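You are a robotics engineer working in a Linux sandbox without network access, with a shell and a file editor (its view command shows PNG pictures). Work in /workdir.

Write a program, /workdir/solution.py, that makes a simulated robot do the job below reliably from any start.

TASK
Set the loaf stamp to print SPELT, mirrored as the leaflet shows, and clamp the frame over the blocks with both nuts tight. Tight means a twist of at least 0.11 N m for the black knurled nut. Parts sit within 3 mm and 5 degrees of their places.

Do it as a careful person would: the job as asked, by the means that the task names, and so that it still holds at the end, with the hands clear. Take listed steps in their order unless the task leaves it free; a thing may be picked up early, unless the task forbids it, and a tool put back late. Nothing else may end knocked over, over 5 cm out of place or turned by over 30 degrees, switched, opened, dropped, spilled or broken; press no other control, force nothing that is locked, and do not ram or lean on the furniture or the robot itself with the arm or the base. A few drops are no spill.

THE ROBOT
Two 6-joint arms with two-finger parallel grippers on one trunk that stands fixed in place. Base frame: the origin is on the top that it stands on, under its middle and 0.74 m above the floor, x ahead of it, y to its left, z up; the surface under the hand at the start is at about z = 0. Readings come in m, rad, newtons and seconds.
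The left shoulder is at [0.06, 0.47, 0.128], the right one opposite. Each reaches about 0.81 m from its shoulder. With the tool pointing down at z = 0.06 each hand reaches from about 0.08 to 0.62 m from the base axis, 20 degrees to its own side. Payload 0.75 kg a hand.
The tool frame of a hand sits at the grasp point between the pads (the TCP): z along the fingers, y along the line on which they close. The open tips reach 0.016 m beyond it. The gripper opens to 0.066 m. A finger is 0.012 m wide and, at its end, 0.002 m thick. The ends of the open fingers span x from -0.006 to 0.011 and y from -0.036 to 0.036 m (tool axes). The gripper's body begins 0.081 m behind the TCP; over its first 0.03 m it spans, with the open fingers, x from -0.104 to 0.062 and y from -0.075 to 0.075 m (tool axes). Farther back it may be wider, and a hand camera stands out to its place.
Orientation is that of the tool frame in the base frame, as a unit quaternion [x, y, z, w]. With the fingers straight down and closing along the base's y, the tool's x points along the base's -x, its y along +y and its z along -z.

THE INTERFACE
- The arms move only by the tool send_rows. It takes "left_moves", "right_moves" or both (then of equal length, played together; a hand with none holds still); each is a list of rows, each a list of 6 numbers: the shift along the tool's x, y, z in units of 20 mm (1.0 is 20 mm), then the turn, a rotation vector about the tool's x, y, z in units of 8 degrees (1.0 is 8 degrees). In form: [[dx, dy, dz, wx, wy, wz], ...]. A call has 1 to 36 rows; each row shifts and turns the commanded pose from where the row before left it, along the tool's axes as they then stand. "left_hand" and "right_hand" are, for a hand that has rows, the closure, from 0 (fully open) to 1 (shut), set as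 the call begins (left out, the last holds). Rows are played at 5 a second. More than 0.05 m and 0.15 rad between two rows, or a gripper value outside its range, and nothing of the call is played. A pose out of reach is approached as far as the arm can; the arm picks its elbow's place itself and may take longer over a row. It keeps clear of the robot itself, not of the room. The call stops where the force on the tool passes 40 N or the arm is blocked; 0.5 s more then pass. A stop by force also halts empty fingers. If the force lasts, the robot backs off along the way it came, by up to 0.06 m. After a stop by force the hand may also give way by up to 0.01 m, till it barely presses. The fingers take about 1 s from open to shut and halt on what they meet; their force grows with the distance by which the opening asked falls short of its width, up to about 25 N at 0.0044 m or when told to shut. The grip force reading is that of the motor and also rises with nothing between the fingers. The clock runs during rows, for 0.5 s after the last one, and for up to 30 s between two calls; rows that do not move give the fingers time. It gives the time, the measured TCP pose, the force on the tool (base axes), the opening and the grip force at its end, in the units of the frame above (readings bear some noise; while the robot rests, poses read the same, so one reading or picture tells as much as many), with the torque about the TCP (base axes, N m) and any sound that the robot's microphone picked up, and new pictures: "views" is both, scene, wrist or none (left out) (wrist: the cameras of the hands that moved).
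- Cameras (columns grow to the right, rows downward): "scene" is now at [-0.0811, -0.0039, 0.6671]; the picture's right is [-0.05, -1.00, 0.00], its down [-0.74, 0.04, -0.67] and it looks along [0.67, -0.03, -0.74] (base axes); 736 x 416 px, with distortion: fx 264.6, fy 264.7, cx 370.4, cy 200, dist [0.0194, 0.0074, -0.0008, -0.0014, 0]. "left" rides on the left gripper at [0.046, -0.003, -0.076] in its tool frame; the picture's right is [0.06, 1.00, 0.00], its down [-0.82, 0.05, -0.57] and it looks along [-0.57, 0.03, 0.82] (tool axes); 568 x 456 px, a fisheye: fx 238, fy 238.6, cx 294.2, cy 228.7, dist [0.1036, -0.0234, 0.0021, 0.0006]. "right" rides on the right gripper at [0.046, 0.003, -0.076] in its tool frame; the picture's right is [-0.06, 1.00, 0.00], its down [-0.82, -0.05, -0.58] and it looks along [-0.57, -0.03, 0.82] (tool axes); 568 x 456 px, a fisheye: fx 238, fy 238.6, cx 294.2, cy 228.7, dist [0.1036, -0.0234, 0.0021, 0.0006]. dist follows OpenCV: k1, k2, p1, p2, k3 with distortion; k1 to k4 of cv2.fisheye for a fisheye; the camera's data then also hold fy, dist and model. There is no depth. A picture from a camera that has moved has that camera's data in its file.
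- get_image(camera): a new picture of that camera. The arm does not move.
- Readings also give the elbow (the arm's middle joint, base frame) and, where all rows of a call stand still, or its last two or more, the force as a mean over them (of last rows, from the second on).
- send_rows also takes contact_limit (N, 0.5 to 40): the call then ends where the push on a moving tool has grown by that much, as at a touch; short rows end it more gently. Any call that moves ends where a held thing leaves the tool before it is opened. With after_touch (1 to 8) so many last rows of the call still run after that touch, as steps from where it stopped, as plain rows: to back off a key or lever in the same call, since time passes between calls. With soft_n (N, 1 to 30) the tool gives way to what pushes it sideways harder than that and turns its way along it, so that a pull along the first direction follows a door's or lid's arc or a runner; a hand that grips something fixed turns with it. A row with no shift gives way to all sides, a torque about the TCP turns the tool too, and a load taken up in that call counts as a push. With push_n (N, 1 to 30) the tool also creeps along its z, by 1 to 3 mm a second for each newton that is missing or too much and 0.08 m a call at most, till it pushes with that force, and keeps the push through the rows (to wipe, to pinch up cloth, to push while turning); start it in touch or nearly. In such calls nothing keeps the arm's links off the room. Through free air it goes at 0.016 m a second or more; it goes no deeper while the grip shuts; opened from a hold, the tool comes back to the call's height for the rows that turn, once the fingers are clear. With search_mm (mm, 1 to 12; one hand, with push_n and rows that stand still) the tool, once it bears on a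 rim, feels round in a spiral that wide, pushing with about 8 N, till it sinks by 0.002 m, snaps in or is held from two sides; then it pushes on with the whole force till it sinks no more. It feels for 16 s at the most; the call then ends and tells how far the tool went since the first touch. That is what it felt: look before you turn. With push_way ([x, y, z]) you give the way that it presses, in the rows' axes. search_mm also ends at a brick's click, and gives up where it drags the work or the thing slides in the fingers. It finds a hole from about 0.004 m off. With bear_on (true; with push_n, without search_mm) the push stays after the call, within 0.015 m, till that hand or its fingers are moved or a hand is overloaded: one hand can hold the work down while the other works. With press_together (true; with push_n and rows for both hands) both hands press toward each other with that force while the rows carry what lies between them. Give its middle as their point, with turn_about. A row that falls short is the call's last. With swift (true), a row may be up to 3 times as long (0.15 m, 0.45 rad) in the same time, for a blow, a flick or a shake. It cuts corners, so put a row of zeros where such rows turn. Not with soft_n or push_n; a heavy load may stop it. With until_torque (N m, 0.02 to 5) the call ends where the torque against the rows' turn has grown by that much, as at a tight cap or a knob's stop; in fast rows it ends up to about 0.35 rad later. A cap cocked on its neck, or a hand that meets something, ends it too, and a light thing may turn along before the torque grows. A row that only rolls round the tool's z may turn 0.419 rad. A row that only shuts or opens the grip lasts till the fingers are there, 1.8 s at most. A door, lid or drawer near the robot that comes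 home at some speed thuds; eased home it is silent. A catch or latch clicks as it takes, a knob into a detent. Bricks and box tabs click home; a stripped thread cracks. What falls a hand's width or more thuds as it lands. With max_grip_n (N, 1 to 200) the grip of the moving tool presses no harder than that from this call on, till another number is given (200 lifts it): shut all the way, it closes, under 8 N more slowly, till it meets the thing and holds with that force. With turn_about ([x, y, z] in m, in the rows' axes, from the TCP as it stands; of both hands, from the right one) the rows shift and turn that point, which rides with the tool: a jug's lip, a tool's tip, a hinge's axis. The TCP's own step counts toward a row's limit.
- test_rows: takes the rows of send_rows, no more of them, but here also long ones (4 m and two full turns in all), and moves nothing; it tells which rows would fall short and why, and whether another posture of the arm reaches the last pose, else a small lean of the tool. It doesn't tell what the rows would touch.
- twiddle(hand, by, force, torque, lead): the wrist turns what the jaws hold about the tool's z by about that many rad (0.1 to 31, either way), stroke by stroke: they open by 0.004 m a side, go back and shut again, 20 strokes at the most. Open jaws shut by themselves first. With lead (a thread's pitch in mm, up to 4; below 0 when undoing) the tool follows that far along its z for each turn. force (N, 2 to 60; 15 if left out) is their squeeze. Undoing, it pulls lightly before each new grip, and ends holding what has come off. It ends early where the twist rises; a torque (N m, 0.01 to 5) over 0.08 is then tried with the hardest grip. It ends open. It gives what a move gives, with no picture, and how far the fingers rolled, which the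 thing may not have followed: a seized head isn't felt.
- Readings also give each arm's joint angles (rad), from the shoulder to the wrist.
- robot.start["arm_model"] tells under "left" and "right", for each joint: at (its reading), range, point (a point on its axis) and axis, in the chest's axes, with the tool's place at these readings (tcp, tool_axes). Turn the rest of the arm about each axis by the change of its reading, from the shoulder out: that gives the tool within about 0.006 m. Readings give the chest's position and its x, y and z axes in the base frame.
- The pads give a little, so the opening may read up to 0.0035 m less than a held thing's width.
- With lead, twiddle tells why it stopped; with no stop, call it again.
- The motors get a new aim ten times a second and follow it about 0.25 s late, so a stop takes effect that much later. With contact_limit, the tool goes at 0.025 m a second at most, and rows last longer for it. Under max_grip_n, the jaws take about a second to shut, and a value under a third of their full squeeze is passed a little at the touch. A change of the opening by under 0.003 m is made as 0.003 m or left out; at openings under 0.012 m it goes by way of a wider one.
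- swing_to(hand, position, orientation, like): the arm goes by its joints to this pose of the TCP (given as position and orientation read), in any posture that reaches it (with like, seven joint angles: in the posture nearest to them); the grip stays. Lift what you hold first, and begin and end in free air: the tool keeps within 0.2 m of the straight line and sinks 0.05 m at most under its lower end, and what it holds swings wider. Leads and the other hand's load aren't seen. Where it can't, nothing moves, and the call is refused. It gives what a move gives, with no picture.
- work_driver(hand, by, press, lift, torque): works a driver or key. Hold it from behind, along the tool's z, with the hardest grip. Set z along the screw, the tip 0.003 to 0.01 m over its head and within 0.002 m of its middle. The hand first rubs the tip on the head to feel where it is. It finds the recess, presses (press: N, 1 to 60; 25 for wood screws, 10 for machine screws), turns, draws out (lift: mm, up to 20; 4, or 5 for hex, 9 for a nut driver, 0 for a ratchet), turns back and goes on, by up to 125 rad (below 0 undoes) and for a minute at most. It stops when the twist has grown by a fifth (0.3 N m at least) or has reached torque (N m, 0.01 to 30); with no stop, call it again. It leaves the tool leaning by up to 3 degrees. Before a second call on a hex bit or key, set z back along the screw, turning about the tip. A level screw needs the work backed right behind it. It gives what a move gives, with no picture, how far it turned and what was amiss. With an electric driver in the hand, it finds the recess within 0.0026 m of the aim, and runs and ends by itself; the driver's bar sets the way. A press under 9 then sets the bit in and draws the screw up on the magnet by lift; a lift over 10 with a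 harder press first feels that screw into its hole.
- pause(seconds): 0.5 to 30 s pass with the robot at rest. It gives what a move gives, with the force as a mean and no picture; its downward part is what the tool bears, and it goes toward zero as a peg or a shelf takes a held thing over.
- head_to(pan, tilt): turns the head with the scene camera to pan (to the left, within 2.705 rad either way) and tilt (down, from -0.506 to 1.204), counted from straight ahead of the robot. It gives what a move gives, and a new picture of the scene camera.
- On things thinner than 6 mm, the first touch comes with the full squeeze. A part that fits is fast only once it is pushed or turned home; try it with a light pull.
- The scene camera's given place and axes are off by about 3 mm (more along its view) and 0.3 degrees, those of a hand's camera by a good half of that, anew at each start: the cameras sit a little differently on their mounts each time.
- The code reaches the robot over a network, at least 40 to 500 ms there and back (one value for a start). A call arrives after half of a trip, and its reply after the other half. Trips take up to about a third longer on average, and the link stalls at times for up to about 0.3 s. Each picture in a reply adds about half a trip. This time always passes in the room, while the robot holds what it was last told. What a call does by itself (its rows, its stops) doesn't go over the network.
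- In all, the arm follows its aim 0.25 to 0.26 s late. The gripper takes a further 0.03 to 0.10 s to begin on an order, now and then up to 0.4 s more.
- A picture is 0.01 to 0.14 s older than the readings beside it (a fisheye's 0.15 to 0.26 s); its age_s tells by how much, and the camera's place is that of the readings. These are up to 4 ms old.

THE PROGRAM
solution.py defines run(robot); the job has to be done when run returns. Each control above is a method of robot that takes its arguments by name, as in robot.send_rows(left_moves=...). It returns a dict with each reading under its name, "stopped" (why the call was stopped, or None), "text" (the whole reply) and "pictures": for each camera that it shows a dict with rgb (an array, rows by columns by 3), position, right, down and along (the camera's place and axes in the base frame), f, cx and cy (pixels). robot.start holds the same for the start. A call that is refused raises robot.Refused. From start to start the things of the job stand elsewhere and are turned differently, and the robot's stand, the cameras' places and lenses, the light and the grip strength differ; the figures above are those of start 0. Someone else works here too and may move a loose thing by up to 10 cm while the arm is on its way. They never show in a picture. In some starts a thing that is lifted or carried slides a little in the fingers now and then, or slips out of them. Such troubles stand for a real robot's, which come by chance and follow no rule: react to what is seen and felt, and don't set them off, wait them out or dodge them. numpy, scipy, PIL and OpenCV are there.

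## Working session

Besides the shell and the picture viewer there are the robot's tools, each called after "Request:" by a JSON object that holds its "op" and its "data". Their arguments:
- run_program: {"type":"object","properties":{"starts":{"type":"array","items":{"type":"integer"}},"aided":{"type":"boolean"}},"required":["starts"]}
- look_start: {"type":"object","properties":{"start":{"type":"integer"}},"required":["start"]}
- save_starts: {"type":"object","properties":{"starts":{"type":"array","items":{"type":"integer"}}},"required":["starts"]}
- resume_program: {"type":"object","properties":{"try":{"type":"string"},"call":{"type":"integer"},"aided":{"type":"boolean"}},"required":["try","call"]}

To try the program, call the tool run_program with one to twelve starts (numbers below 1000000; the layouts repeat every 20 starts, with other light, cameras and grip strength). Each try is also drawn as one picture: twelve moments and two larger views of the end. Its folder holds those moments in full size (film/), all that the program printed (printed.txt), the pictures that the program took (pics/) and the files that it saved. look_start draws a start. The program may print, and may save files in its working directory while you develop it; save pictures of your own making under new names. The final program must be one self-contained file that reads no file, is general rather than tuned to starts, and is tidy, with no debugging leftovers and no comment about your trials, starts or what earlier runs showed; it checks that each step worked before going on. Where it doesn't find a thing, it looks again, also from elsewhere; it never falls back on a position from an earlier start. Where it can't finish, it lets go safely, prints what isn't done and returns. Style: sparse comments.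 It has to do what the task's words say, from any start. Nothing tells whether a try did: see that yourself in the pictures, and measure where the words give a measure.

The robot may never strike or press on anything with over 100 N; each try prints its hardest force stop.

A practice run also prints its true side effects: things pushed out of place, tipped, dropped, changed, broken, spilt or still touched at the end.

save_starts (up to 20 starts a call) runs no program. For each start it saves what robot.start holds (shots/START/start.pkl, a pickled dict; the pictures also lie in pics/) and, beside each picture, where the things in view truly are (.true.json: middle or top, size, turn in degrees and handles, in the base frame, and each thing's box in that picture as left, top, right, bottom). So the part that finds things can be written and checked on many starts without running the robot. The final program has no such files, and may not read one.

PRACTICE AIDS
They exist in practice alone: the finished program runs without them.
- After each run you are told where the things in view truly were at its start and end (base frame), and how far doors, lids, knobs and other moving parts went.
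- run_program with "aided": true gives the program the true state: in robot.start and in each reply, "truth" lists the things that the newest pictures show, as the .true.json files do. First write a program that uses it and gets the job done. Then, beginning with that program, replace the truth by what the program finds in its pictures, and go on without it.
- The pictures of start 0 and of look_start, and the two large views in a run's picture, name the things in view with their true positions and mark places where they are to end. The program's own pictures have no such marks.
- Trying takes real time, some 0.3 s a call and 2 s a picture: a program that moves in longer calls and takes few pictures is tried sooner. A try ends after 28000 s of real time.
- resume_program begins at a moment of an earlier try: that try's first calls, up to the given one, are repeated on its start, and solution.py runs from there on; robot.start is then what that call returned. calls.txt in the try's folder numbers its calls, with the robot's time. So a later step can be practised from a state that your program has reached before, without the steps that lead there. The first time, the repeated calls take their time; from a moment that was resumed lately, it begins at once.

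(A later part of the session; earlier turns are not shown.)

```bash
cd /workdir && cat src/f_job.py
```

```text
# ---------------------------------------------------------------- the job

TRAVEL_HEIGHT = 122 * MM
LEAST_LIFT = 110 * MM
STROKE = 70 * DEG
THREAD_START = 5.5 * MM
NUT_OPENING = 32 * MM
SNUG = 0.14  # N m at which the quick strokes end
TIGHT = 0.21  # N m over the wrist's friction, with a margin for the coarse reading

# Heights over a part's place: of the highest rim on which it may catch, and at which it comes to rest.
RIMS = {'block': (POCKET_DEPTH, 0), 'frame': (BLOCK_TOP + 2 * MM - POCKET_DEPTH, 0),
        'nut': (STUD_TOP - FRAME_TOP, THREAD_START)}
# How a held part may lie otherwise than it was gripped, and the reaches of the fit that measures it.
HELD_FITS = {'block': (np.multiply(spread(3, 3, 3, 1), [1, 0.25, 1, 0.33, 1, 1]), (8, 5, 3, 2, 2)),
             'frame': (np.multiply(spread(3, 3, 3, 1), [0.1, 0.25, 1, 0.33, 1, 1]), (8, 5, 3, 2, 2)),
             'nut': (spread(0.7, 3, 1, 0.01), (8, 5, 4, 4))}
NUDGES = np.array([(0, 0), (0, 0), (1.2, 0), (-1.2, 0), (0, 1), (0, -1), (2.2, 0), (-2.2, 0), (0, 0)]) * MM


class Grip:
    """One way to hold a thing: a spot in it (mm), the tool's turn and lean (degrees), and how far the tips pass it."""

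    def __init__(self, width, spot, turn, lean, past=0.0, cost=0.0):
        self.width, self.spot, self.turn, self.lean, self.cost = width * MM, np.multiply(spot, MM), turn, lean, cost
        self.opening = min(self.width + 10 * MM, FULL_OPENING)
        self.points = hand_points(self.opening)
        self.tool = shift(*self.spot) @ spin(EZ, turn * DEG) @ spin(EY, -lean * DEG) @ DOWN @ shift(*EZ * past * MM - TIP)


GRIPS = {
    'block': [Grip(24 if turn % 180 else 30, (0, 0, 23), turn, lean, past, cost=0.2 * (7 - past))
              for turn in (0, 180, 90, 270) for lean in (0, 10, 20, -15, 30, -30, 45, -45, 55, -55) for past in (7, 1)]
             + [Grip(width, (0, 0, height), turn + half, lean * sign, 3) for half in (0, 180) for sign in (-1, 1)
                for width, height, turn, leans in ((24, 20, 90, (70, 90, 110)), (24, 14, 90, (135, 145, 155)),
                                                   (30, 24, 0, (70, 90)), (38, 7, 0, (110, 135))) for lean in leans],
    'frame': [Grip(width, (along, across, 0.3 + 5 * np.sin(abs(lean) * DEG)), turn, lean, cost=np.hypot(along, across) / 8)
              for width, across in ((54, 0), (11, 21.4), (11, -21.4)) for along in (0, -12, 12, -30, 30)
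              for turn in (0, 180) for lean in (0, 10, 15, 20, 25, 30, 35, -15, -30)],
    'nut': [Grip(26, (0, 0, 1.5 + 5 * np.sin(abs(lean) * DEG)), turn, lean, past=3 * (abs(lean) > 30))
            for turn in range(0, 360, 30) for lean in (0, 15, -15, 30, -30, 45, -45, 55, -55)],
}

# How a block may lie on its way to standing upright: on an end or on a side.
LYING = [resting('block', spin(axis, angle * DEG)) for axis, angle in ((EX, 100), (EX, -100), (EY, 90), (EY, -90))]
RELAY_COST = 2.8


def sits(thing, place):
    """Whether the part lies at this place; the blocks leave a frame that is down no play along the row."""
    d = inv(place) @ thing.pose
    across = abs(d[1, 3]) if thing.kind == 'frame' else norm(d[:2, 3])
    turned = 0 if thing.kind == 'nut' else abs(yaw_of(d))
    return (across < 2.5 * MM and -3 * MM < d[2, 3] < RIMS[thing.kind][1] + 3 * MM
            and tilt_of(d) < (1.5 if thing.kind == 'frame' else 7) * DEG and turned < 5 * DEG)


class Job:
    def __init__(self, robot):
        self.robot = robot
        self.arms = [Arm(robot, 'left'), Arm(robot, 'right')]
        self.board = self.leaflet = self.stock = None
        self.loose, self.parked, self.tight = [], set(), set()
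        self.last_seen, self.prepared = {}, False

    # ---- what stands where

    def things(self, but=None):
        fitted = [part.at(self.stock.pose @ part.pose) for part in self.stock.parts.values()] if self.stock else []
        return [t for t in [self.board, self.leaflet, self.stock] + self.loose + fitted if t and t is not but]

    def occluders(self, thing):
        return [t for t in self.things() if t.kind not in ('board', 'leaflet')
                and (t.kind != thing.kind or t.kind in ('block', 'nut') and gap(t.pose, thing.pose) > 15 * MM)]

    def room(self, tool, points, but=None):
        """How much room the hand keeps from everything, beyond what it should."""
        world = apply(tool, points[:, :3])
        near = [t for t in self.things(but) if t.kind not in ('block', 'nut') or gap(t.pose, tool) < 0.2]
        return (np.min([world[:, 2]] + [t.distance(world) for t in near], 0) - points[:, 3]).min()

    # ---- getting about

    def travel(self, arm, goal, picture=False):
        """Takes the hand up, across and down to the goal, with the other arm out of the way."""
        for other in self.arms:
            if other is not arm and not other.held:
                self.park(other)
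        self.parked.discard(arm)
        return self.cross(arm, goal, picture)

    def cross(self, arm, goal, picture=False):
        tops = [apply(t.pose, hull_points(t.kind))[:, 2].max() + 0.045 for t in self.loose]
        height = max([0.16 if self.last_seen and not arm.held else TRAVEL_HEIGHT] + tops)
        here, way = arm.tool(), []
        if gap(here, goal) > 0.012 or norm(rotvec(inv(here) @ goal)) > 0.2:
            for end in (here, goal):
                lifts = [shift(z=z) @ end for z in np.arange(height - end[2, 3], 0.008, -0.008)]
                way += [m for m in lifts if arm.joints_for(m) is not None][:1]
        return arm.move(*way, goal, picture=picture, opening=None if arm.held else FULL_OPENING)

    def park(self, arm):
        if arm not in self.parked:
            self.cross(arm, shift(0.25, 0.38 * arm.side, 0.19) @ DOWN)
            self.parked.add(arm)

    def look(self, arm, point, distance, yaw=0.0, lean=0.0):
        """A picture of the point from the hand's camera, leaning as far as is needed; None if out of reach."""
        away = unit((point - arm.points[1]) * [1, 1, 0])
        for more in np.arange(0, 45, 5) * DEG:
            tool = (shift(*point) @ spin(np.cross(away, EZ), more) @ spin(EZ, yaw) @ spin(EY, -lean) @ DOWN
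                    @ shift(-0.035, 0, -distance))
            if arm.reaches(tool) and self.room(tool, hand_points(FULL_OPENING)) > 5 * MM and tool[2, 3] > 0.1:
                return self.travel(arm, tool, picture=True)
        return None

    def arm_at(self, point):
        return self.arms[int(point[1] < 0)]

    # ---- finding things

    def scene(self, tilt=0.95, pan=0.0):
        for arm in self.arms:
            self.park(arm)
        picture = self.robot.head_to(pan=pan, tilt=tilt)['pictures']['scene']
        return View(picture, camera_pose(picture))

    def scenes(self):
        return (self.scene(tilt, pan) for pan, tilt in ((0, 0.95), (0.25, 0.85), (-0.25, 0.85)))

    def find_furniture(self):
        for view in self.scenes():
            board, contrast = spot_outline(view, 'board', (0.38, 0, BOARD_TOP), (0.15, 0.3),
                                           np.arange(-116, -63, 2) * DEG)
            if contrast > 0.2:
                self.board = fit(board, [view], spread(10, 0.01, 0.01, 2), (3, 2, 2))[0]
                middle = apply(self.board.pose, [0, 0.2, -BOARD_TOP])
                leaflet, contrast = spot_outline(view, 'leaflet', middle, (0.05, 0.45),
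                                                 yaw_of(self.board.pose) + np.arange(-20, 21, 2) * DEG)
                if contrast > 0.12:
                    self.leaflet = leaflet.at(leaflet.pose @ spin(EX, -28 * DEG))
                if self.find_stock(view):
                    return
        raise Trouble('the board and the stock are not in sight')

    def find_stock(self, view):
        stock, contrast = spot_outline(view, 'stock', apply(self.board.pose, EZ * STOCK_HEIGHT), (0.16, 0.3),
                                       np.arange(-180, 0, 3) * DEG)
        stock = fit(stock, [view], spread(10, 0.01, 0.01, 3), (4, 4, 2))[0]
        if self.stock and self.stock.parts:
            mark = stock.pose[:3, 0] @ self.stock.pose[:3, 0]
        else:
            mark = triangle_contrast(view, stock)
        if contrast < 0.1 or abs(mark) < 0.25:
            return False
        self.stock = (self.stock or stock).at(stock.pose @ spin(EZ, np.pi * (mark < 0)))
        return True

    def see_stock(self, view, others=(), wobble=0.0):
        """Fits the stock in a hand's picture whose direction may be off by wobble; None if it isn't there."""
        others = self.occluders(self.stock) + list(others)
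        turns = itertools.product((0, -wobble, wobble), repeat=2) if wobble else [(0, 0)]
        starts = [view.camera @ pose(turn=(a, b, 0)) @ inv(view.camera) @ self.stock.pose for a, b in turns]
        loose, reaches = (spread(20, 10, 5, 6), (16, 12, 8, 5, 3, 2, 2)) if wobble else (spread(4, 2, 0.7, 2), (6, 4, 3, 2, 2))
        stock, share, count = max(
            (fit(self.stock.at(start), [view], loose, reaches, others) for start in starts), key=lambda f: f[1])
        dbg('stock', self, view, stock, share, count)  #dbg
        return stock if share > 0.5 and count > 40 else None

    def follow_stock(self, view, others=()):
        """Brings the stock's pose up to date from a hand's picture; gives it as seen."""
        stock = self.see_stock(view, others) or self.see_stock(view, others, 4 * DEG)
        if not stock or tilt_of(stock.pose) > 3 * DEG:
            raise Trouble('the stock is not where it was')
        self.stock.pose = levelled(stock.pose, self.stock.pose[2, 3])
        return stock.pose

    def calibrate(self, arm):
        """Learns the arm's errors from pictures of the stock taken in different postures."""
        row = self.stock.pose[:3, 0] * np.sign(self.stock.pose[1, 0]) * arm.side
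        inward = np.arctan2(-row[1], -row[0])
        across = inward + arm.side * np.pi / 2
        for out, distance, yaw, lean in ((0.08, 0.12, across, 0), (0.08, 0.1, across, 30), (0.11, 0.11, inward, 30),
                                         (0.04, 0.07, inward, 0), (0.06, 0.08, across + arm.side * 1.3, 0),
                                         (0.12, 0.08, across, -10), (0.09, 0.09, (inward + across) / 2, 15)):
            if len(arm.sightings) == 5:
                return
            view = self.look(arm, self.stock.pose[:3, 3] + row * out, distance, yaw, lean * DEG)
            stock = view and self.see_stock(view, wobble=3.5 * DEG / (1 + len(arm.sightings)))
            if stock:
                arm.learn(view, stock.pose, self.stock.pose)
        if len(arm.sightings) < 3:
            raise Trouble('the %s hand cannot make out the stock' % arm.hand)

    def remember(self, thing, score):
        thing.score = score
        rivals = [t for t in self.loose if t.kind == thing.kind
                  and (t.kind == 'frame' or norm(t.middle() - thing.middle()) < 18 * MM)]
        if all(t.score < score for t in rivals):
            self.loose = [t for t in self.loose if t not in rivals] + [thing]

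    def forget(self, thing, lost=True):
        self.loose = [t for t in self.loose if t is not thing]
        if lost:
            self.last_seen[thing.kind, thing.glyph] = thing.middle()

    def notice(self, view):
        """Takes note of the blocks and nuts that stand upright on the board."""
        for score, thing in spot_blocks(view, BOARD_TOP) + spot_nuts(view, BOARD_TOP):
            clear = all(t.distance(thing.middle()) > 9 * MM for t in self.things() if t.kind in ('stock', 'frame'))
            if clear and within(apply(inv(self.board.pose), thing.middle()), 0.42, 0.17):
                self.remember(thing, score)

    def look_down(self, point):
        view = self.look(self.arm_at(point), np.r_[point[:2], 0.042], 0.115, yaw_of(self.board.pose) + np.pi / 2, 10 * DEG)
        if view:
            self.notice(view)
        return view

    def examine(self, kind, point):
        """Looks at a spot from several sides for a part that may lie any way up."""
        over_stock = within(apply(inv(self.stock.pose), point), 0.16, 0.065)
        point = np.r_[point[:2], 0.065 if over_stock else 0.03]
        arms = sorted(self.arms, key=lambda arm: arm is not self.arm_at(point))
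        views = (self.look(arm, point, 0.13 if kind == 'frame' else 0.09,
                           np.arctan2(*(point - arm.points[1])[1::-1]) + turn * DEG, lean * DEG) for arm in arms
                 for turn, lean in ((85, 40), (0, 45), (0, -10), (-85, 40), (-50, 20), (50, 20), (0, 15)))
        views = list(itertools.islice(filter(None, views), 4))
        thing = len(views) > 1 and spot_stray(views, kind, point, self.board, self.things(self.board))
        dbg('examined', self, kind, point, views, thing)  #dbg
        if thing:
            self.remember(thing, 1.0)

    def search(self, kind, start, enough):
        """Looks for parts of this kind at the start, if there is one, then all over the board and around it."""
        rounds = [apply(self.board.pose, grid(along, ahead, 0.03).reshape(-1, 3)) for along, ahead in (
            ((-0.28, -0.09, 0.09, 0.28), (-0.08, 0.04, 0.16)), ((-0.4, -0.2, 0, 0.2, 0.4), (-0.19, -0.03, 0.09, 0.22)))]
        tried = []
        for points in rounds if start is None else [[start]] + rounds:
            views = []
            for point in sorted(points, key=lambda p: p[1] if start is None else norm(p - start)):
                views.append(self.look_down(point))
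                if enough():
                    return
            spots = [spot for view in filter(None, views)
                     for spot in stray_spots(view, kind, self.board, self.things(self.board))]
            dbg('spots', [(round(float(s), 2), (p * 1e3).round()) for s, p in spots])  #dbg
            for _, spot in sorted(spots, key=lambda s: -s[0])[:5] + [(0, start)] * (len(points) == 1):
                if all(norm((spot - other)[:2]) > 0.03 for other in tried):
                    tried.append(spot)
                    self.examine(kind, spot)
                    if enough():
                        return

    def find(self, kind, glyph, count, near):
        """The handiest of the so many loose parts of this kind, or a fallen block that may be one of them."""
        def known(glyph):
            return [t for t in self.loose if t.kind == kind and t.glyph == glyph]

        def enough():
            return len(known(glyph)) >= count or glyph and known(None)

        if not enough():
            self.search(kind, self.last_seen.get((kind, glyph)), enough)
        self.last_seen.pop((kind, glyph), None)
        choice = known(glyph) if len(known(glyph)) >= count else known(None) or known(glyph)
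        if not choice:
            raise Trouble('the %s is not in sight' % (glyph + ' block' if glyph else kind))
        return min(choice, key=lambda t: norm(t.middle() - near) - (t.score > 0.85))

    # ---- taking and putting

    def effort(self, arm, grip, place, thing):
        """What it costs to hold the thing at this place with this grip; None if it can't be done."""
< truncated lines 276-387 >
        arm.settle(tool, within, 1.2 * MM)

    def let_go(self, arm, opening, picture=False):
        arm.fingers(opening)
        arm.held = None
        return arm.move(shift(z=0.04) @ arm.tool(), speed=0.015, picture=picture)

    def check_hold(self, arm):
        if arm.held and arm.width < arm.grip.width - 8 * MM:
            thing, arm.held = arm.held, None
            self.forget(thing.at(arm.tool() @ thing.pose))
            raise Trouble('the %s slipped from the fingers' % thing.kind)

    def put_down(self, arm, place):
        thing, tool = arm.held, place @ inv(arm.held.pose)
        self.travel(arm, shift(z=0.012) @ tool)
        self.check_hold(arm)
        arm.move(shift(z=-1.5 * MM) @ tool, speed=0.006, free=False)
        self.let_go(arm, arm.grip.opening)
        if thing.glyph or thing.kind != 'block':
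            self.remember(thing.at(place), 0.9)

    def fetch(self, name, kind, glyph, count, goals, fits):
        """Gets the part into a hand that can put it at one of the goals; gives the arm and the goal.

        A part that is found sitting at a goal stays there, and no arm is given.
        """
        for _ in range(6):
            places = [self.stock.pose @ goal for goal in goals]
            thing = self.find(kind, glyph, count, places[0][:3, 3])
            for goal, place in zip(goals, places):
                if thing.glyph == glyph and sits(thing, place):
                    self.forget(thing, lost=False)
                    self.stock.parts[name] = thing.at(goal)
                    return None, goal
            move = self.plan(thing, places, fits)
            if not move:
                self.forget(thing)
                break
            arm, grip, place, final = move
            dbg('plan', self, thing, arm, grip, place, final)  #dbg
            self.take(arm, thing, grip)
            if final:
                return arm, inv(self.stock.pose) @ place
            self.put_down(arm, place)
            self.last_seen[kind, glyph] = place[:3, 3]
        raise Trouble('the %s could not be brought within reach' % kind)

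    def see_held(self, arm, view):
        """Measures how the thing lies in the fingers."""
        held = arm.held.at(view.tool @ arm.held.pose)
        blocks = [t for t in self.things() if t.kind == 'block']
        if held.kind != 'frame':
            view = View(view.picture, view.camera, view.tool)
        free, reaches = HELD_FITS[held.kind]
        slid = [held.at(shift(z=-d * MM) @ held.pose) for d in (0, 4, 8)]
        seen, share, _ = max((fit(start, [view], free, reaches, blocks) for start in slid), key=lambda f: f[1])
        dbg('held', self, view, held, seen, share)  #dbg
        if likeness(view, seen) < 0.6 if held.kind == 'block' else share < 0.35:
            raise Trouble('the %s in the hand is not made out' % held.kind)
        arm.held = seen.at(inv(view.tool) @ seen.pose)
        return seen

    def aim(self, arm, view, goal):
        """Measures the held thing and the stock in one picture; gives the tool's pose that joins them."""
        self.check_hold(arm)
        return self.follow_stock(view, [self.see_held(arm, view)]) @ goal @ inv(arm.held.pose)

    def see_frame_end(self, arm, view):
        """The hand that holds the frame can't see how far along the row it is, so the other one looks."""
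        other = self.arms[arm is self.arms[0]]
        frame = arm.held.at(view.tool @ arm.held.pose)
        stock = self.follow_stock(view, [frame])
        for side in filter(None, self.overviews(0.22 * other.side * np.sign(stock[1, 0]), other)):
            seen = self.see_stock(side, [frame], 1.5 * DEG)
            if seen:
                start = frame.at(seen.pose @ inv(stock) @ frame.pose)
                found = fit(start, [side], [5 * MM] + spread(0.5, 0.5, 0.2, 0.2)[1:], (10, 7, 4, 2, 2))[0]
                dbg('side', self, side, start, found, seen)  #dbg
                if shows_end(side, found):
                    arm.held.pose = arm.held.pose @ shift((inv(start.pose) @ found.pose)[0, 3])
                    return

    def lower(self, arm, goal):
        """Brings the held part over its place and down; where it catches, it is lifted and aimed afresh."""
        rim, rest = RIMS[arm.held.kind]
        for nudge in NUDGES:
            tool = self.stock.pose @ goal @ inv(arm.held.pose)
            tool = self.aim(arm, self.travel(arm, shift(z=0.044) @ tool, picture=True), goal)
            arm.settle(shift(z=0.04) @ tool, 2 * MM, 6 * MM)
            view = arm.move(shift(z=rim + 4 * MM) @ tool, speed=0.01, picture=True)
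            if arm.held.kind == 'frame':
                self.see_frame_end(arm, view)
            if arm.held.kind != 'nut':
                tool = self.aim(arm, view, goal)
            aimed = shift(*self.stock.pose[:2, :2] @ nudge) @ tool
            arm.settle(shift(z=rim + 3 * MM) @ aimed, 0.6 * MM)
            dbg('hover', self, arm, tool)  #dbg
            for height in sorted({max(rim - 14 * MM, rest - 2.5 * MM), rest - 2.5 * MM}, reverse=True):
                arm.move(shift(z=height) @ aimed, speed=0.004, free=False)
                dbg('hover', self, arm, tool)  #dbg
                if arm.miss(tool)[2] > (height + 4 * MM if height > rest else rest + 2 * MM):
                    break
            else:
                return
            arm.move(shift(z=rim + 5 * MM) @ aimed, speed=0.006, free=False)
        raise Trouble('the %s does not go into its place' % arm.held.kind)

    def confirm(self, names, views):
        """Makes sure that these parts sit at their places, and gives the height of the last over its own.

        A part that no view shows there counts as lost.
        """
        for view in filter(None, views):
            stock = self.see_stock(view)
            for name in list(names) if stock else ():
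                part = self.stock.parts[name]
                seen = self.see(part.at(stock.pose @ part.pose), view)
                dbg('seated', self, name, seen, stock.pose @ part.pose)  #dbg
                if seen and sits(seen, stock.pose @ part.pose):
                    names.remove(name)
                    if not names:
                        return (inv(stock.pose @ part.pose) @ seen.pose)[2, 3]
        for part in map(self.stock.parts.pop, names):
            self.forget(part.at(self.stock.pose @ part.pose))
        raise Trouble('the %s does not sit right' % part.kind)

    def overviews(self, along=0.0, arm=None):
        """Pictures of the row from its near side and from above."""
        point = apply(self.stock.pose, EX * along)
        across = np.arctan2(*self.stock.pose[1::-1, 1] * np.sign(self.stock.pose[0, 1]))
        return (self.look(arm or self.arm_at(point), point, 0.1, across, lean * DEG) for lean in (30, 0))

    def release(self, arm, name, goal):
        self.stock.parts[name] = arm.held.at(goal)
        view = self.let_go(arm, arm.grip.opening, picture=True)
        self.confirm([name], itertools.chain([view], self.overviews(goal[0, 3])))

    # ---- the steps

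    def prepare(self):
        if not self.stock:
            self.find_furniture()
        for arm in self.arms:
            self.calibrate(arm)
            for point in apply(self.board.pose, grid([-0.28 * arm.side], (-0.07, 0.04, 0.15), 0.03)[:, 0]):
                self.look_down(point)
        beyond = self.stock.pose[:3, 3] + self.board.pose[:3, 1] * 0.12
        self.search('frame', beyond, lambda: any(t.kind == 'frame' for t in self.loose))
        self.prepared = True
        dbg('survey', self)  #dbg

    def set_block(self, k, glyph):
        goals = [shift(k * PITCH, 0, -POCKET_DEPTH) @ spin(EZ, turn) for turn in (0, np.pi)[:1 + (glyph == 'S')]]
        count = sum(g == glyph and pocket not in self.stock.parts for pocket, g in SETTING)
        arm, goal = self.fetch(k, 'block', glyph, count, goals,
                               lambda _, grip, __: grip.turn % 180 == 0 and 0 <= grip.lean <= 30)
        if arm:
            self.lower(arm, goal)
            self.release(arm, k, goal)

    def set_frame(self):
        if ('frame', None) not in self.last_seen:
            self.confirm([k for k, _ in SETTING], self.overviews())
        arm, goal = self.fetch('frame', 'frame', None, 1, [shift(), spin(EZ, np.pi)], lambda *_: True)
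        if arm:
            self.lower(arm, goal)
            self.release(arm, 'frame', goal)

    def suits_stud(self, arm, tool):
        """Upright, the fingers across the row and clear of the blocks, the wrist free to turn."""
        along = tool[:3, 0] @ self.stock.pose[:3, 0]
        q = arm.joints_for(tool) if abs(along) > 0.99 and tool[2, 2] < -0.99 else None
        return q is not None and abs(q[5]) < arm.limits[5, 1] - STROKE

    def set_nut(self, end):
        name, seat = ('nut', end), shift(end * STUD_X, 0, FRAME_TOP)
        if name not in self.stock.parts:
            arm, goal = self.fetch(name, 'nut', None, 2 - len(self.tight),
                                   [seat @ spin(EZ, turn * DEG) for turn in range(0, 360, 30)],
                                   lambda arm, _, tool: self.suits_stud(arm, tool))
            if arm:
                self.lower(arm, goal)
                arm.roll(STROKE / 2, 0.12)
                self.stock.parts[name], arm.held = arm.held.at(goal), None
                arm.roll(-STROKE / 2, 0.3, wait=3, opening=NUT_OPENING)
        self.tighten(*self.straddle(end))
        if self.confirm([name], self.overviews(end * STUD_X)) > 2 * MM:
            raise Trouble('the nut is not down on the frame')
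        self.tight.add(end)

    def straddle(self, end):
        """Brings open fingers down on both sides of the nut on this stud."""
        def tool_at(stock, turn):
            return stock @ shift(end * STUD_X, 0, FRAME_TOP + 5 * MM) @ spin(EZ, turn) @ DOWN @ shift(z=-TIP[2])

        ways = [(arm, turn) for arm in self.arms for turn in (0, np.pi)
                if self.suits_stud(arm, tool_at(self.stock.pose, turn))
                and arm.reaches(shift(z=0.04) @ tool_at(self.stock.pose, turn))]
        if not ways:
            raise Trouble('the nut cannot be reached')
        arm, turn = min(ways, key=lambda way: way[0] in self.parked)
        view = self.travel(arm, shift(z=0.04) @ tool_at(self.stock.pose, turn), picture=True)
        stock = self.follow_stock(view)
        self.confirm([('nut', end)], itertools.chain([view], self.overviews(end * STUD_X)))
        tool = tool_at(stock, turn)
        if gap(arm.tool(), tool) > 0.012:
            self.travel(arm, shift(z=0.04) @ tool)
        self.reach_down(arm, tool, NUT_OPENING + 4 * MM, 0.8 * MM)
        return arm, tool

    def tighten(self, arm, tool):
        """Runs the nut down in short strokes that keep the fingers off the blocks, then draws it tight."""
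        frictions, snug = [0.05], False
        for _ in range(55):
            if snug or norm(arm.miss(tool) * [1, 1, 0.6]) > 2 * MM:
                arm.fingers(NUT_OPENING)
                arm.settle(tool @ spin(EZ, yaw_of(inv(tool) @ arm.tool())), 1.2 * MM, 2.5 * MM)
            arm.roll(-STROKE / 2 - yaw_of(inv(tool) @ arm.tool()), 0.4, wait=3, opening=NUT_OPENING)
            if snug and self.draw_tight(arm, np.median(frictions)):
                self.let_go(arm, NUT_OPENING)
                return
            snug = not snug and not arm.roll(STROKE, 0.14, wait=4, opening=0, until_torque=SNUG)
            dbg('stroke', self, arm, tool)  #dbg
            if abs(arm.width - 2 * NUT_RADIUS) > 3 * MM:
                raise Trouble('the fingers missed the nut')
            if not snug:
                frictions.append(arm.torque())
        raise Trouble('the nut does not get tight')

    def draw_tight(self, arm, friction):
        """One slow stroke, which ends as soon as two readings at rest show the twist."""
        arm.fingers(0)
        twists = [0.0]
        for _ in range(24):
            if not arm.roll(STROKE / 24, 0.1, rest=2):
                break
            twists.append(arm.torque() - friction)
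            if np.mean(twists[-2:]) > TIGHT or twists[-1] > TIGHT + 0.1:
                dbg('twists', friction, np.round(np.array(twists) * 100))  #dbg
                return True
        dbg('twists', friction, np.round(np.array(twists) * 100))  #dbg
        return False

    # ---- the whole

    def recover(self, failures):
        """Frees the hands; after several failures the stock is looked for anew."""
        for arm in self.arms:
            try:
                self.check_hold(arm)
            except Trouble as trouble:
                print(trouble)
            if arm.held:
                self.set_aside(arm)
            elif failures and arm.tool()[2, 3] < 0.1:
                self.let_go(arm, min(max(arm.width + 4 * MM, 32 * MM), FULL_OPENING))
        if failures % 3 == 2 and self.stock:
            self.find_stock(self.scene())

    def set_aside(self, arm):
        thing = arm.held.at(arm.tool() @ arm.held.pose)
        turns = [spin(EZ, yaw_of(thing.pose) + turn * DEG) for turn in (0, 30, -30, 90, -90)]
        for place in (place for turn in turns for place in self.free_places(thing, turn, thing.pose[:2, 3])):
            if self.effort(arm, arm.grip, place, thing) is not None and self.room(place @ arm.grip.tool, arm.grip.points) > -MM:
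                return self.put_down(arm, place)
        raise Trouble('there is no room to put the %s down' % thing.kind)

    def steps_left(self):
        parts = self.stock.parts if self.stock else {}
        steps = [('finding the parts', self.prepared, self.prepare)]
        steps += [('the %s block in pocket %d' % (glyph, k + 4), k in parts, functools.partial(self.set_block, k, glyph))
                  for k, glyph in SETTING]
        steps += [('the frame', 'frame' in parts, self.set_frame)]
        steps += [('the %s nut' % which, end in self.tight, functools.partial(self.set_nut, end))
                  for which, end in (('first', 1), ('second', -1))]
        return [(name, step) for name, done, step in steps if not done]

    def attempt(self, step, failures):
        try:
            self.recover(failures)
            step()
            return True
        except (Trouble, self.robot.Refused) as trouble:
            print(trouble)
            return False

    def work(self):
        failures = collections.Counter()
        while self.steps_left() and max(failures.values(), default=0) < 10:
            name, step = self.steps_left()[0]
            if not self.attempt(step, failures[name]):
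                failures[name] += 1
            else:  #dbg
                dbg('checkpoint', self, str(len(self.steps_left())))  #dbg
        any(self.attempt(lambda: list(map(self.park, self.arms)), 0) for _ in range(3))
        left = [name for name, _ in self.steps_left()]
        print('Not done: ' + ', '.join(left) if left else 'The stamp is set and clamped.')


def run(robot):
    Job(robot).work()
```

```bash
cd /workdir && sed -n 272,392p src/f_job.py
```

```text
    # ---- taking and putting

    def effort(self, arm, grip, place, thing):
        """What it costs to hold the thing at this place with this grip; None if it can't be done."""
        tool = place @ grip.tool
        if tool[2, 2] > -0.45 or abs(tool[2, 1]) > 0.72:
            return None
        if not (arm.reaches(tool) and arm.reaches(shift(z=max(LEAST_LIFT - tool[2, 3], 0.02)) @ tool)):
            return None
        room = self.room(tool, grip.points, thing)
        return None if room < -4 * MM else max(0, -room) / MM * 2.5 + tilt_of(DOWN @ tool) / (20 * DEG) + grip.cost / 2

    def holds(self, thing, place, ways):
        """Those of the ways, each an arm and a grip, in which the thing can be held at this place, with their costs."""
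        costs = {way: self.effort(*way, place, thing) for way in ways}
        return {way: cost for way, cost in costs.items() if cost is not None}

    def free_places(self, thing, turn, near):
        """Places on the board with room for the thing when it is turned so, the nearest first."""
        cells = apply(self.board.pose, grid(np.arange(-0.36, 0.37, 0.02), np.arange(-0.135, 0.14, 0.02)).reshape(-1, 3))
        points = apply(turn, hull_points(thing.kind)[::3]) + cells[:, None]
        room = np.min([t.distance(points) for t in self.things(thing) if t is not self.board], (0, 2))
        cells = cells[(room > 25 * MM) & within(apply(inv(self.board.pose), points), 0.405, 0.16).all(1)]
        return [shift(*cell) @ turn for cell in cells[np.argsort(norm(cells[:, :2] - near))]]

    def stopovers(self, thing, rests):
        turns = [spin(EZ, yaw_of(self.board.pose) + a * DEG) @ rest for rest in rests for a in range(0, 360, 45)]
        return [place for turn in turns for y in (0, 0.18, -0.18) for place in self.free_places(thing, turn, (0.26, y))[:1]]

    def plan(self, thing, goals, fits):
        """The arm, grip and place of the next move, and whether that place is a goal; None if there is no way."""
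        def cheapest(takes, puts):
            moves = [(takes[way] + cost + self.preference(thing, way[1], place), *way, place)
                     for place, holds in puts for way, cost in holds.items() if way in takes]
            return min(moves, key=lambda move: move[0], default=(np.inf,))

        def relay(takes):
            return cheapest(takes, [(place, {way: cost + rest + RELAY_COST
                                             for way, cost in self.holds(thing, place, takes).items()})
                                    for place, rest in onward if rest < np.inf])

        ways = list(itertools.product(self.arms, GRIPS[thing.kind]))
        takes = self.holds(thing, thing.pose, ways)
        puts = [(goal, self.holds(thing, goal, [w for w in ways if fits(*w, goal @ w[1].tool)])) for goal in goals]
        last = {way: cost for _, holds in puts for way, cost in holds.items()}
        if not takes or not last:
            return None
        direct = cheapest(takes, puts if thing.glyph or thing.kind != 'block' else [])
        if direct[0] < min(takes.values()) + min(last.values()) + RELAY_COST:
            return *direct[1:], True
        onward = [(place, cheapest(self.holds(thing, place, last), puts)[0]) for place in self.stopovers(thing, [shift()])]
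        best = min(direct, relay(takes), key=lambda move: move[0])
        if best[0] < np.inf:
            return *best[1:], best is direct
        firsts = [cheapest(takes, [(place, self.holds(thing, place, takes))])
                  for place in self.stopovers(thing, LYING if thing.kind == 'block' else [])]
        for first in sorted(firsts, key=lambda move: move[0]):
            if first[0] < np.inf and relay(self.holds(thing, first[3], ways))[0] < 30:
                return *first[1:], False
        return None

    def preference(self, thing, grip, place):
        """A little is added for turning on the way, and where the camera would look away from the stock."""
        tool = place @ grip.tool
        return (0.1 * abs(yaw_of(inv(thing.pose) @ place))
                + 0.3 * (tool[:2, 0] @ (self.stock.pose[:2, 3] - tool[:2, 3]) > 0))

    def see(self, thing, view):
        """Fits a thing where it is believed to lie; None if it isn't there."""
        others = self.occluders(thing)
        if thing.kind == 'block':
            seen, share, _ = fit(thing, [view], spread(6, 3, 3, 8) if thing.glyph else spread(2, 2, 2, 2),
                                 (7, 4, 3, 2, 2), others)
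            good = likeness(view, seen) > 0.75 if thing.glyph else share > 0.45
        elif thing.kind == 'nut':
            if tilt_of(thing.pose) > 5 * DEG:
                free = spread(2, 2, 1, 0.01)
            elif self.stock.distance(thing.middle()) < 2 * MM:
                free = spread(0.4, 5, 0.01, 0.01)
            else:
                free = spread(8, 0.1, 0.01, 0.01)
            seen, share, _ = fit(thing, [view], free, (10, 6, 4, 4), others)
            good = share > 0.5 and is_black(view, seen)
        else:
            seen, share, _ = fit(thing, [view], spread(3, 1.5, 0.5, 2), (9, 6, 4, 2, 2), others)
            good = share > 0.6
        dbg('see', self, view, seen, share, good)  #dbg
        return seen if good else None

    def take(self, arm, thing, grip):
        """Looks at the thing from close above and grips it."""
        view = self.travel(arm, shift(z=0.055) @ thing.pose @ grip.tool, picture=True)
        seen = self.see(thing, view)
        self.forget(thing)
        if not seen or gap(seen.pose, thing.pose) > 0.01 or thing.kind == 'frame' and not shows_end(view, seen):
            self.notice(view)
            raise Trouble('the %s is not where it was' % thing.kind)
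        thing.pose = levelled(seen.pose) if tilt_of(seen.pose) < 2 * DEG else seen.pose
        self.reach_down(arm, thing.pose @ grip.tool, grip.opening)
        arm.fingers(0)
        dbg('grip', self, arm, thing, thing.pose @ grip.tool)  #dbg
        if not -4 * MM < arm.width - grip.width < 2 * MM:
            self.let_go(arm, grip.opening)
            raise Trouble('the fingers missed the %s' % thing.kind)
        del self.last_seen[thing.kind, thing.glyph]
        arm.held, arm.grip = thing.at(inv(arm.tool()) @ thing.pose), grip
        arm.held.pose[1, 3] -= apply(arm.held.pose, grip.spot)[1]

    def reach_down(self, arm, tool, opening, within=1.2 * MM):
        """Brings the open fingers to the pose from above, each within its own plane."""
        above = shift(*0.024 * unit(EZ - tool[:3, 1] * tool[2, 1])) @ tool
        arm.move(above, opening=opening)
        arm.settle(above, 2 * MM, 4 * MM)
        arm.move(tool, speed=0.012, free=False)
        if arm.miss(tool)[2] > 7 * MM:
            raise Trouble('something is under the fingers')
        arm.settle(tool, within, 1.2 * MM)

    def let_go(self, arm, opening, picture=False):
        arm.fingers(opening)
        arm.held = None
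```

```bash
cd /workdir && cat src/a_geometry.py src/b_parts.py
```

```text
"""Sets the loaf stamp to print SPELT and clamps the frame over the blocks with both nuts."""
import collections
import copy
import functools
import itertools

import cv2
import numpy as np
from scipy.ndimage import gaussian_filter, map_coordinates
from scipy.optimize import least_squares
from scipy.spatial.transform import Rotation

MM = 0.001
DEG = np.pi / 180
EX, EY, EZ = np.eye(3)


class Trouble(Exception):
    """A step did not work; the job looks at things afresh."""


# ---------------------------------------------------------------- geometry

def pose(position=(0, 0, 0), turn=(0, 0, 0)):
    m = np.eye(4)
    turn = np.asarray(turn, float)
    m[:3, :3] = turn if turn.ndim == 2 else cv2.Rodrigues(turn)[0]
    m[:3, 3] = position
    return m


def shift(x=0.0, y=0.0, z=0.0):
    return pose((x, y, z))


def spin(axis, angle):
    return pose(turn=np.asarray(axis) * angle)


def inv(m):
    return pose(-m[:3, :3].T @ m[:3, 3], m[:3, :3].T)


def apply(m, points):
    return np.asarray(points, float) @ m[:3, :3].T + m[:3, 3]


def rotvec(r):
    return Rotation.from_matrix(r[:3, :3]).as_rotvec()


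def twist(m):
    return np.r_[m[:3, 3], rotvec(m)]


def yaw_of(m):
    return np.arctan2(m[1, 0] - m[0, 1], m[0, 0] + m[1, 1])


def tilt_of(m):
    return np.arccos(np.clip(m[2, 2], -1, 1))


def levelled(m, z=None):
    return pose((m[0, 3], m[1, 3], m[2, 3] if z is None else z), EZ * yaw_of(m))


def norm(v):
    return np.linalg.norm(v, axis=-1)


def unit(v):
    return v / (norm(v)[..., None] + 1e-12)


def gap(a, b):
    return norm(a[:2, 3] - b[:2, 3])


def grid(xs, ys, z=0.0):
    x, y = np.meshgrid(xs, ys)
    return np.stack([x, y, np.full(x.shape, z)], -1)


def box(x, y, z0, z1, at=0.0):
    """A box as its middle and half sizes; the arguments are in mm."""
    return np.array([[at, 0, (z0 + z1) / 2], [x, y, (z1 - z0) / 2]]) * MM


def box_distance(points, b):
    d = np.abs(points - b[0]) - b[1]
    return norm(np.maximum(d, 0)) + np.minimum(d.max(-1), 0)


def hidden(points, eye, b, grow):
    """Which points the box hides from the eye."""
    way = eye - points
    way = np.where(np.abs(way) < 1e-9, 1e-9, way)
    t0, t1 = (b[0] - b[1] - grow - points) / way, (b[0] + b[1] + grow - points) / way
    return np.maximum(np.minimum(t0, t1).max(-1), 0) < np.minimum(np.maximum(t0, t1).min(-1), 1)


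# ---------------------------------------------------------------- the parts
# The stock's origin is the middle of its top, x along the row, y away from the triangle.
# The board's origin is on its top, that of every other part in the middle of its underside.

BOARD_TOP = 12 * MM
STOCK_HEIGHT = 32 * MM
PITCH = 28 * MM
POCKET_DEPTH = 10 * MM
STUD_X = 116 * MM
STUD_TOP = 20 * MM
BLOCK_TOP = 34 * MM
GLYPH_Z = 35.7 * MM
FRAME_TOP = 8 * MM
NUT_TOP = 13 * MM
NUT_RADIUS = 12.9 * MM

# Pockets in the leaflet's order, counted from the middle of the row.
SETTING = [(-3, 'ear'), (3, 'ear'), (2, 'S'), (1, 'P'), (0, 'E'), (-1, 'L'), (-2, 'T')]

# Raised strokes in mm, as seen from above with the triangle nearest.
GLYPHS = {
    'ear': [[(0, -11.5), (0, 11.4)]] + [[(-5.8, y + 4.9), (0, y), (5.8, y + 4.9)] for y in (-6, -0.5, 5)],
    'S': [[(-5.8, 7.1), (-2.55, 9.55), (1.85, 9.75), (5.4, 7.65), (6.35, 4.3), (4.2, 1.2), (-4.2, -1.2),
           (-6.35, -4.3), (-5.4, -7.65), (-1.85, -9.75), (2.55, -9.55), (5.8, -7.1)]],
    'P': [[(6.1, -10), (6.1, 10), (-2, 10), (-5.1, 8.1), (-6.3, 4.6), (-5.6, 1.6), (-3, -0.7), (6.1, -1.2)]],
    'E': [[(-6.3, 10), (6, 10), (6, -10), (-6.3, -10)], [(6, 0.9), (-2.7, 0.9)]],
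    'L': [[(5.7, 9.9), (5.7, -9.9), (-6.2, -9.9)]],
    'T': [[(-7.3, 9.9), (7.3, 9.9)], [(0, 9.9), (0, -9.9)]],
    'O': [[(7 * np.sin(a), 10 * np.cos(a)) for a in np.arange(13) * np.pi / 6]],
    'Y': [[(-6.9, 9.9), (0, 0), (6.9, 9.9)], [(0, 0), (0, -9.9)]],
}
STROKES = {name: np.array([pair for line in lines for pair in zip(line, line[1:])]) * MM
           for name, lines in GLYPHS.items()}

BOXES = {
    'board': [box(420, 170, -12, 0)],
    'leaflet': [box(212, 3, 0, 306)],
    'stock': [box(140, 45, -32, 0), box(3, 3, 0, 20, at=116), box(3, 3, 0, 20, at=-116)],
    'block': [box(11.85, 14.85, 11, 33.7), box(11.85, 19, 1.5, 11), box(10.5, 17.5, 0, 1.5)],
    'frame': [box(133, 5.6, 0, 8) + [EY * y * MM, EY * 0] for y in (-21.4, 21.4)]
             + [box(17.7, 27, 0, 8, at=x) for x in (-115.3, 115.3)],
    'nut': [box(12, 12, 0, 13)],
}
MIDDLES = {'block': EZ * 18 * MM, 'frame': EZ * FRAME_TOP / 2, 'nut': EZ * NUT_TOP / 2}

# What rises across an edge: brightness, the look of metal, or any colour either way.
BRIGHT, METAL, ANY = range(3)


def stroke_radius(glyph):
    return (1.15 if glyph == 'ear' else 1.6) * MM


def stroke_distance(glyph, xy):
    """Distance of points from the raised strokes of a glyph, below zero within them."""
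    a, b = STROKES[glyph][:, 0], STROKES[glyph][:, 1]
    d = xy[..., None, :2] - a
    t = np.clip((d * (b - a)).sum(-1) / ((b - a) ** 2).sum(-1), 0, 1)
    return norm(d - t[..., None] * (b - a)).min(-1) - stroke_radius(glyph)


def edge_points(points, along, toward, channel, weight):
    """Rows of point, direction, side on which the channel is higher, channel and weight."""
    n = len(points)
    return np.c_[points, np.broadcast_to(along, (n, 3)), np.broadcast_to(toward, (n, 3)),
                 np.full(n, channel), np.full(n, weight)]


def edge(a, b, toward, step, channel=BRIGHT, weight=1.0):
    a, b = np.asarray(a, float), np.asarray(b, float)
    n = max(2, round(norm(b - a) / step))
    return edge_points(a + (b - a) * (np.arange(n)[:, None] + 0.5) / n, unit(b - a), toward, channel, weight)


def sides(x, y, z, trim, at=0.0):
    """The four sides of a level rectangle as their two ends and outward normal."""
    for normal, along, out, length in ((EX, EY, x, y), (-EX, EY, x, y), (EY, EX, y, x), (-EY, EX, y, x)):
        middle = normal * out + [at, 0, z]
        yield middle - along * (length - trim), middle + along * (length - trim), normal


def ring(radius, z, count, at=0.0):
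    a = np.arange(count) * 2 * np.pi / count
    out = np.c_[np.cos(a), np.sin(a), 0 * a]
    return out * radius + [at, 0, z], np.cross(EZ, out), out


def board_edges(eye, fine):
    return np.vstack([edge(a, b, -n, 12 * MM) for a, b, n in sides(0.42, 0.17, 0, 5 * MM)])


def stock_edges(eye, fine):
    rows = []
    for a, b, n in sides(0.14, 0.045, 0, 5 * MM):
        if (eye - a) @ n < 0:
            rows.append(edge(a, b, n, 4 * MM))
        elif fine:
            rows.append(edge(a, b, -n, 4 * MM, weight=0.3))
        if (eye - a) @ n > 0.01 and not fine:
            rows.append(edge(a - EZ * STOCK_HEIGHT, b - EZ * STOCK_HEIGHT, -EZ, 4 * MM, weight=0.5))
    if fine:
        corners = np.array([[-7.3, -42.2, 0], [7.3, -42.2, 0], [0, -31.8, 0]]) * MM
        for a, b in zip(corners, np.roll(corners, 1, 0)):
            rows.append(edge(0.85 * a + 0.15 * b, 0.15 * a + 0.85 * b, corners.mean(0) - (a + b) / 2, 1.2 * MM))
        for k in range(-3, 4):
            rows += [edge(a, b, n, 3 * MM) for a, b, n in sides(12.6 * MM, 19.6 * MM, 0, 2 * MM, k * PITCH)]
    return np.vstack(rows)


def frame_edges(eye, fine):
    rows = [edge(a, b, -n, 3 * MM, METAL) for a, b, n in sides(0.133, 0.027, FRAME_TOP, 7 * MM)]
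    rows += [edge(a, b, n, 3 * MM, METAL) for a, b, n in sides(97.6 * MM, 15.8 * MM, FRAME_TOP, 2 * MM)]
    if fine:
        rows += [edge_points(*ring(3.7 * MM, FRAME_TOP, 12, x), METAL, 1.0) for x in (-STUD_X, STUD_X)]
    return np.vstack(rows)


def nut_edges(eye, fine):
    rows = []
    for z, side in ((NUT_TOP, 1), (0, -1)):
        points, along, out = ring(NUT_RADIUS, z, 60)
        outline = (((eye - points) * out).sum(1) > 0) != ((eye[2] - z) * side > 0)
        rows.append(edge_points(points, along, out + EZ * side, BRIGHT, 1.0)[outline])
    return np.vstack(rows)


def glyph_edges(glyph, eye):
    rows, radius = [], stroke_radius(glyph)
    for a, b in STROKES[glyph]:
        line = edge(np.r_[a, GLYPH_Z], np.r_[b, GLYPH_Z], EZ, 1.2 * MM)
        along, ends = line[0, 3:6], np.c_[[a, b], [GLYPH_Z] * 2]
        sight = unit(eye - line[0, :3])
        across, ahead = unit(np.cross(along, sight)), unit(along - sight * (along @ sight))
        for points, way, out in ((line[:, :3], along, across), (line[:, :3], along, -across),
                                 (ends[:1], across, -ahead), (ends[1:], across, ahead)):
            rows.append(edge_points(points + out * radius, way, out, BRIGHT, 1.0))
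    e = np.vstack(rows)
    beyond = e[:, :3] + e[:, 6:9] * 1.2 * MM
    on_plane = beyond + (eye - beyond) * ((GLYPH_Z - beyond[:, 2]) / (eye[2] - beyond[:, 2]))[:, None]
    return e[stroke_distance(glyph, on_plane) > 0.9 * MM]


def block_edges(glyph, eye):
    rows = []

    def add(a, b, n, m):
        """The edge between the faces with the normals n and m; outlines count most."""
        facing = int((eye - a) @ n > 0) + int((eye - a) @ m > 0)
        if facing:
            rows.append(edge(a, b, n, 2 * MM, ANY, 0.6 if facing == 1 else 0.2))

    for (middle, half), lowest in zip(BOXES['block'], (False, True)):
        top, foot = middle[2] + half[2], middle[2] - half[2]
        for a, b, n in sides(half[0], half[1], top, 1.5 * MM):
            if not lowest or n[1]:
                add(a, b, n, EZ)
        if lowest:
            for a, b, n in sides(half[0], half[1], foot, 1.5 * MM):
                add(a, b, n, -EZ)
        for i, j in itertools.product((-1, 1), repeat=2):
            corner = np.array([i * half[0], j * half[1], 0])
            add(corner + EZ * (foot + MM), corner + EZ * (top - MM), EX * i, EY * j)
    e = np.vstack(rows)
    for b in BOXES['block'][:2]:
        e = e[~hidden(e[:, :3], eye, b, -0.2 * MM)]
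    if glyph and unit(eye - EZ * GLYPH_Z)[2] > 0.4:
        e = np.vstack([e, glyph_edges(glyph, eye)])
    return e


def hull_points(kind, out=-0.8 * MM):
    """Points along a part's edges, so far outside them."""
    if kind == 'nut':
        return np.vstack([ring(NUT_RADIUS + out, z, 20)[0] for z in (-out, NUT_TOP + out)])
    if kind == 'frame':
        return np.vstack([edge(a, b, n, 10 * MM)[:, :3] for z in (1.5 * MM, 6.5 * MM)
                          for x, y in ((0.132 + out, 0.026 + out), (0.0986 - out, 0.0168 - out))
                          for a, b, n in sides(x, y, z, 0)])
    steps = np.array([s for s in itertools.product((-1, 0, 1), repeat=3) if s.count(0) < 2])
    points = np.vstack([middle + steps * (half + out) for middle, half in BOXES['block'][:2]])
    return points[Thing('block', shift()).distance(points) > out - MM]


def resting(kind, turn):
    """The pose in which the part, turned so, rests on the level with its middle over the origin."""
    m = turn @ shift(*-MIDDLES[kind])
    return shift(z=0.8 * MM - apply(m, hull_points(kind))[:, 2].min()) @ m


class Thing:
    """A thing with its pose; parts are the things fitted to it, with their poses in its axes."""

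    def __init__(self, kind, place, glyph=None):
        self.kind, self.pose, self.glyph = kind, place, glyph
        self.parts, self.score = {}, 0.0

    def edges(self, eye, fine):
        if self.kind == 'block':
            return block_edges(self.glyph, eye)
        rows = [{'board': board_edges, 'stock': stock_edges, 'frame': frame_edges, 'nut': nut_edges}[self.kind](eye, fine)]
        for part in self.parts.values() if fine else ():
            local = apply(inv(part.pose), eye)
            if part.kind == 'frame' or part.glyph and unit(local - EZ * GLYPH_Z)[2] > 0.6:
                e = glyph_edges(part.glyph, local) if part.glyph else frame_edges(local, False)
                turn = part.pose[:3, :3].T
                rows.append(np.c_[apply(part.pose, e[:, :3]), e[:, 3:6] @ turn, e[:, 6:9] @ turn, e[:, 9], e[:, 10] * 0.2])
        return np.vstack(rows)

    def distance(self, points):
        local = apply(inv(self.pose), points)
        return np.min([box_distance(local, b) for b in BOXES[self.kind]], 0)

    def middle(self):
        return apply(self.pose, MIDDLES[self.kind])

    def at(self, place):
        moved = copy.copy(self)
        moved.pose = place
        return moved
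```

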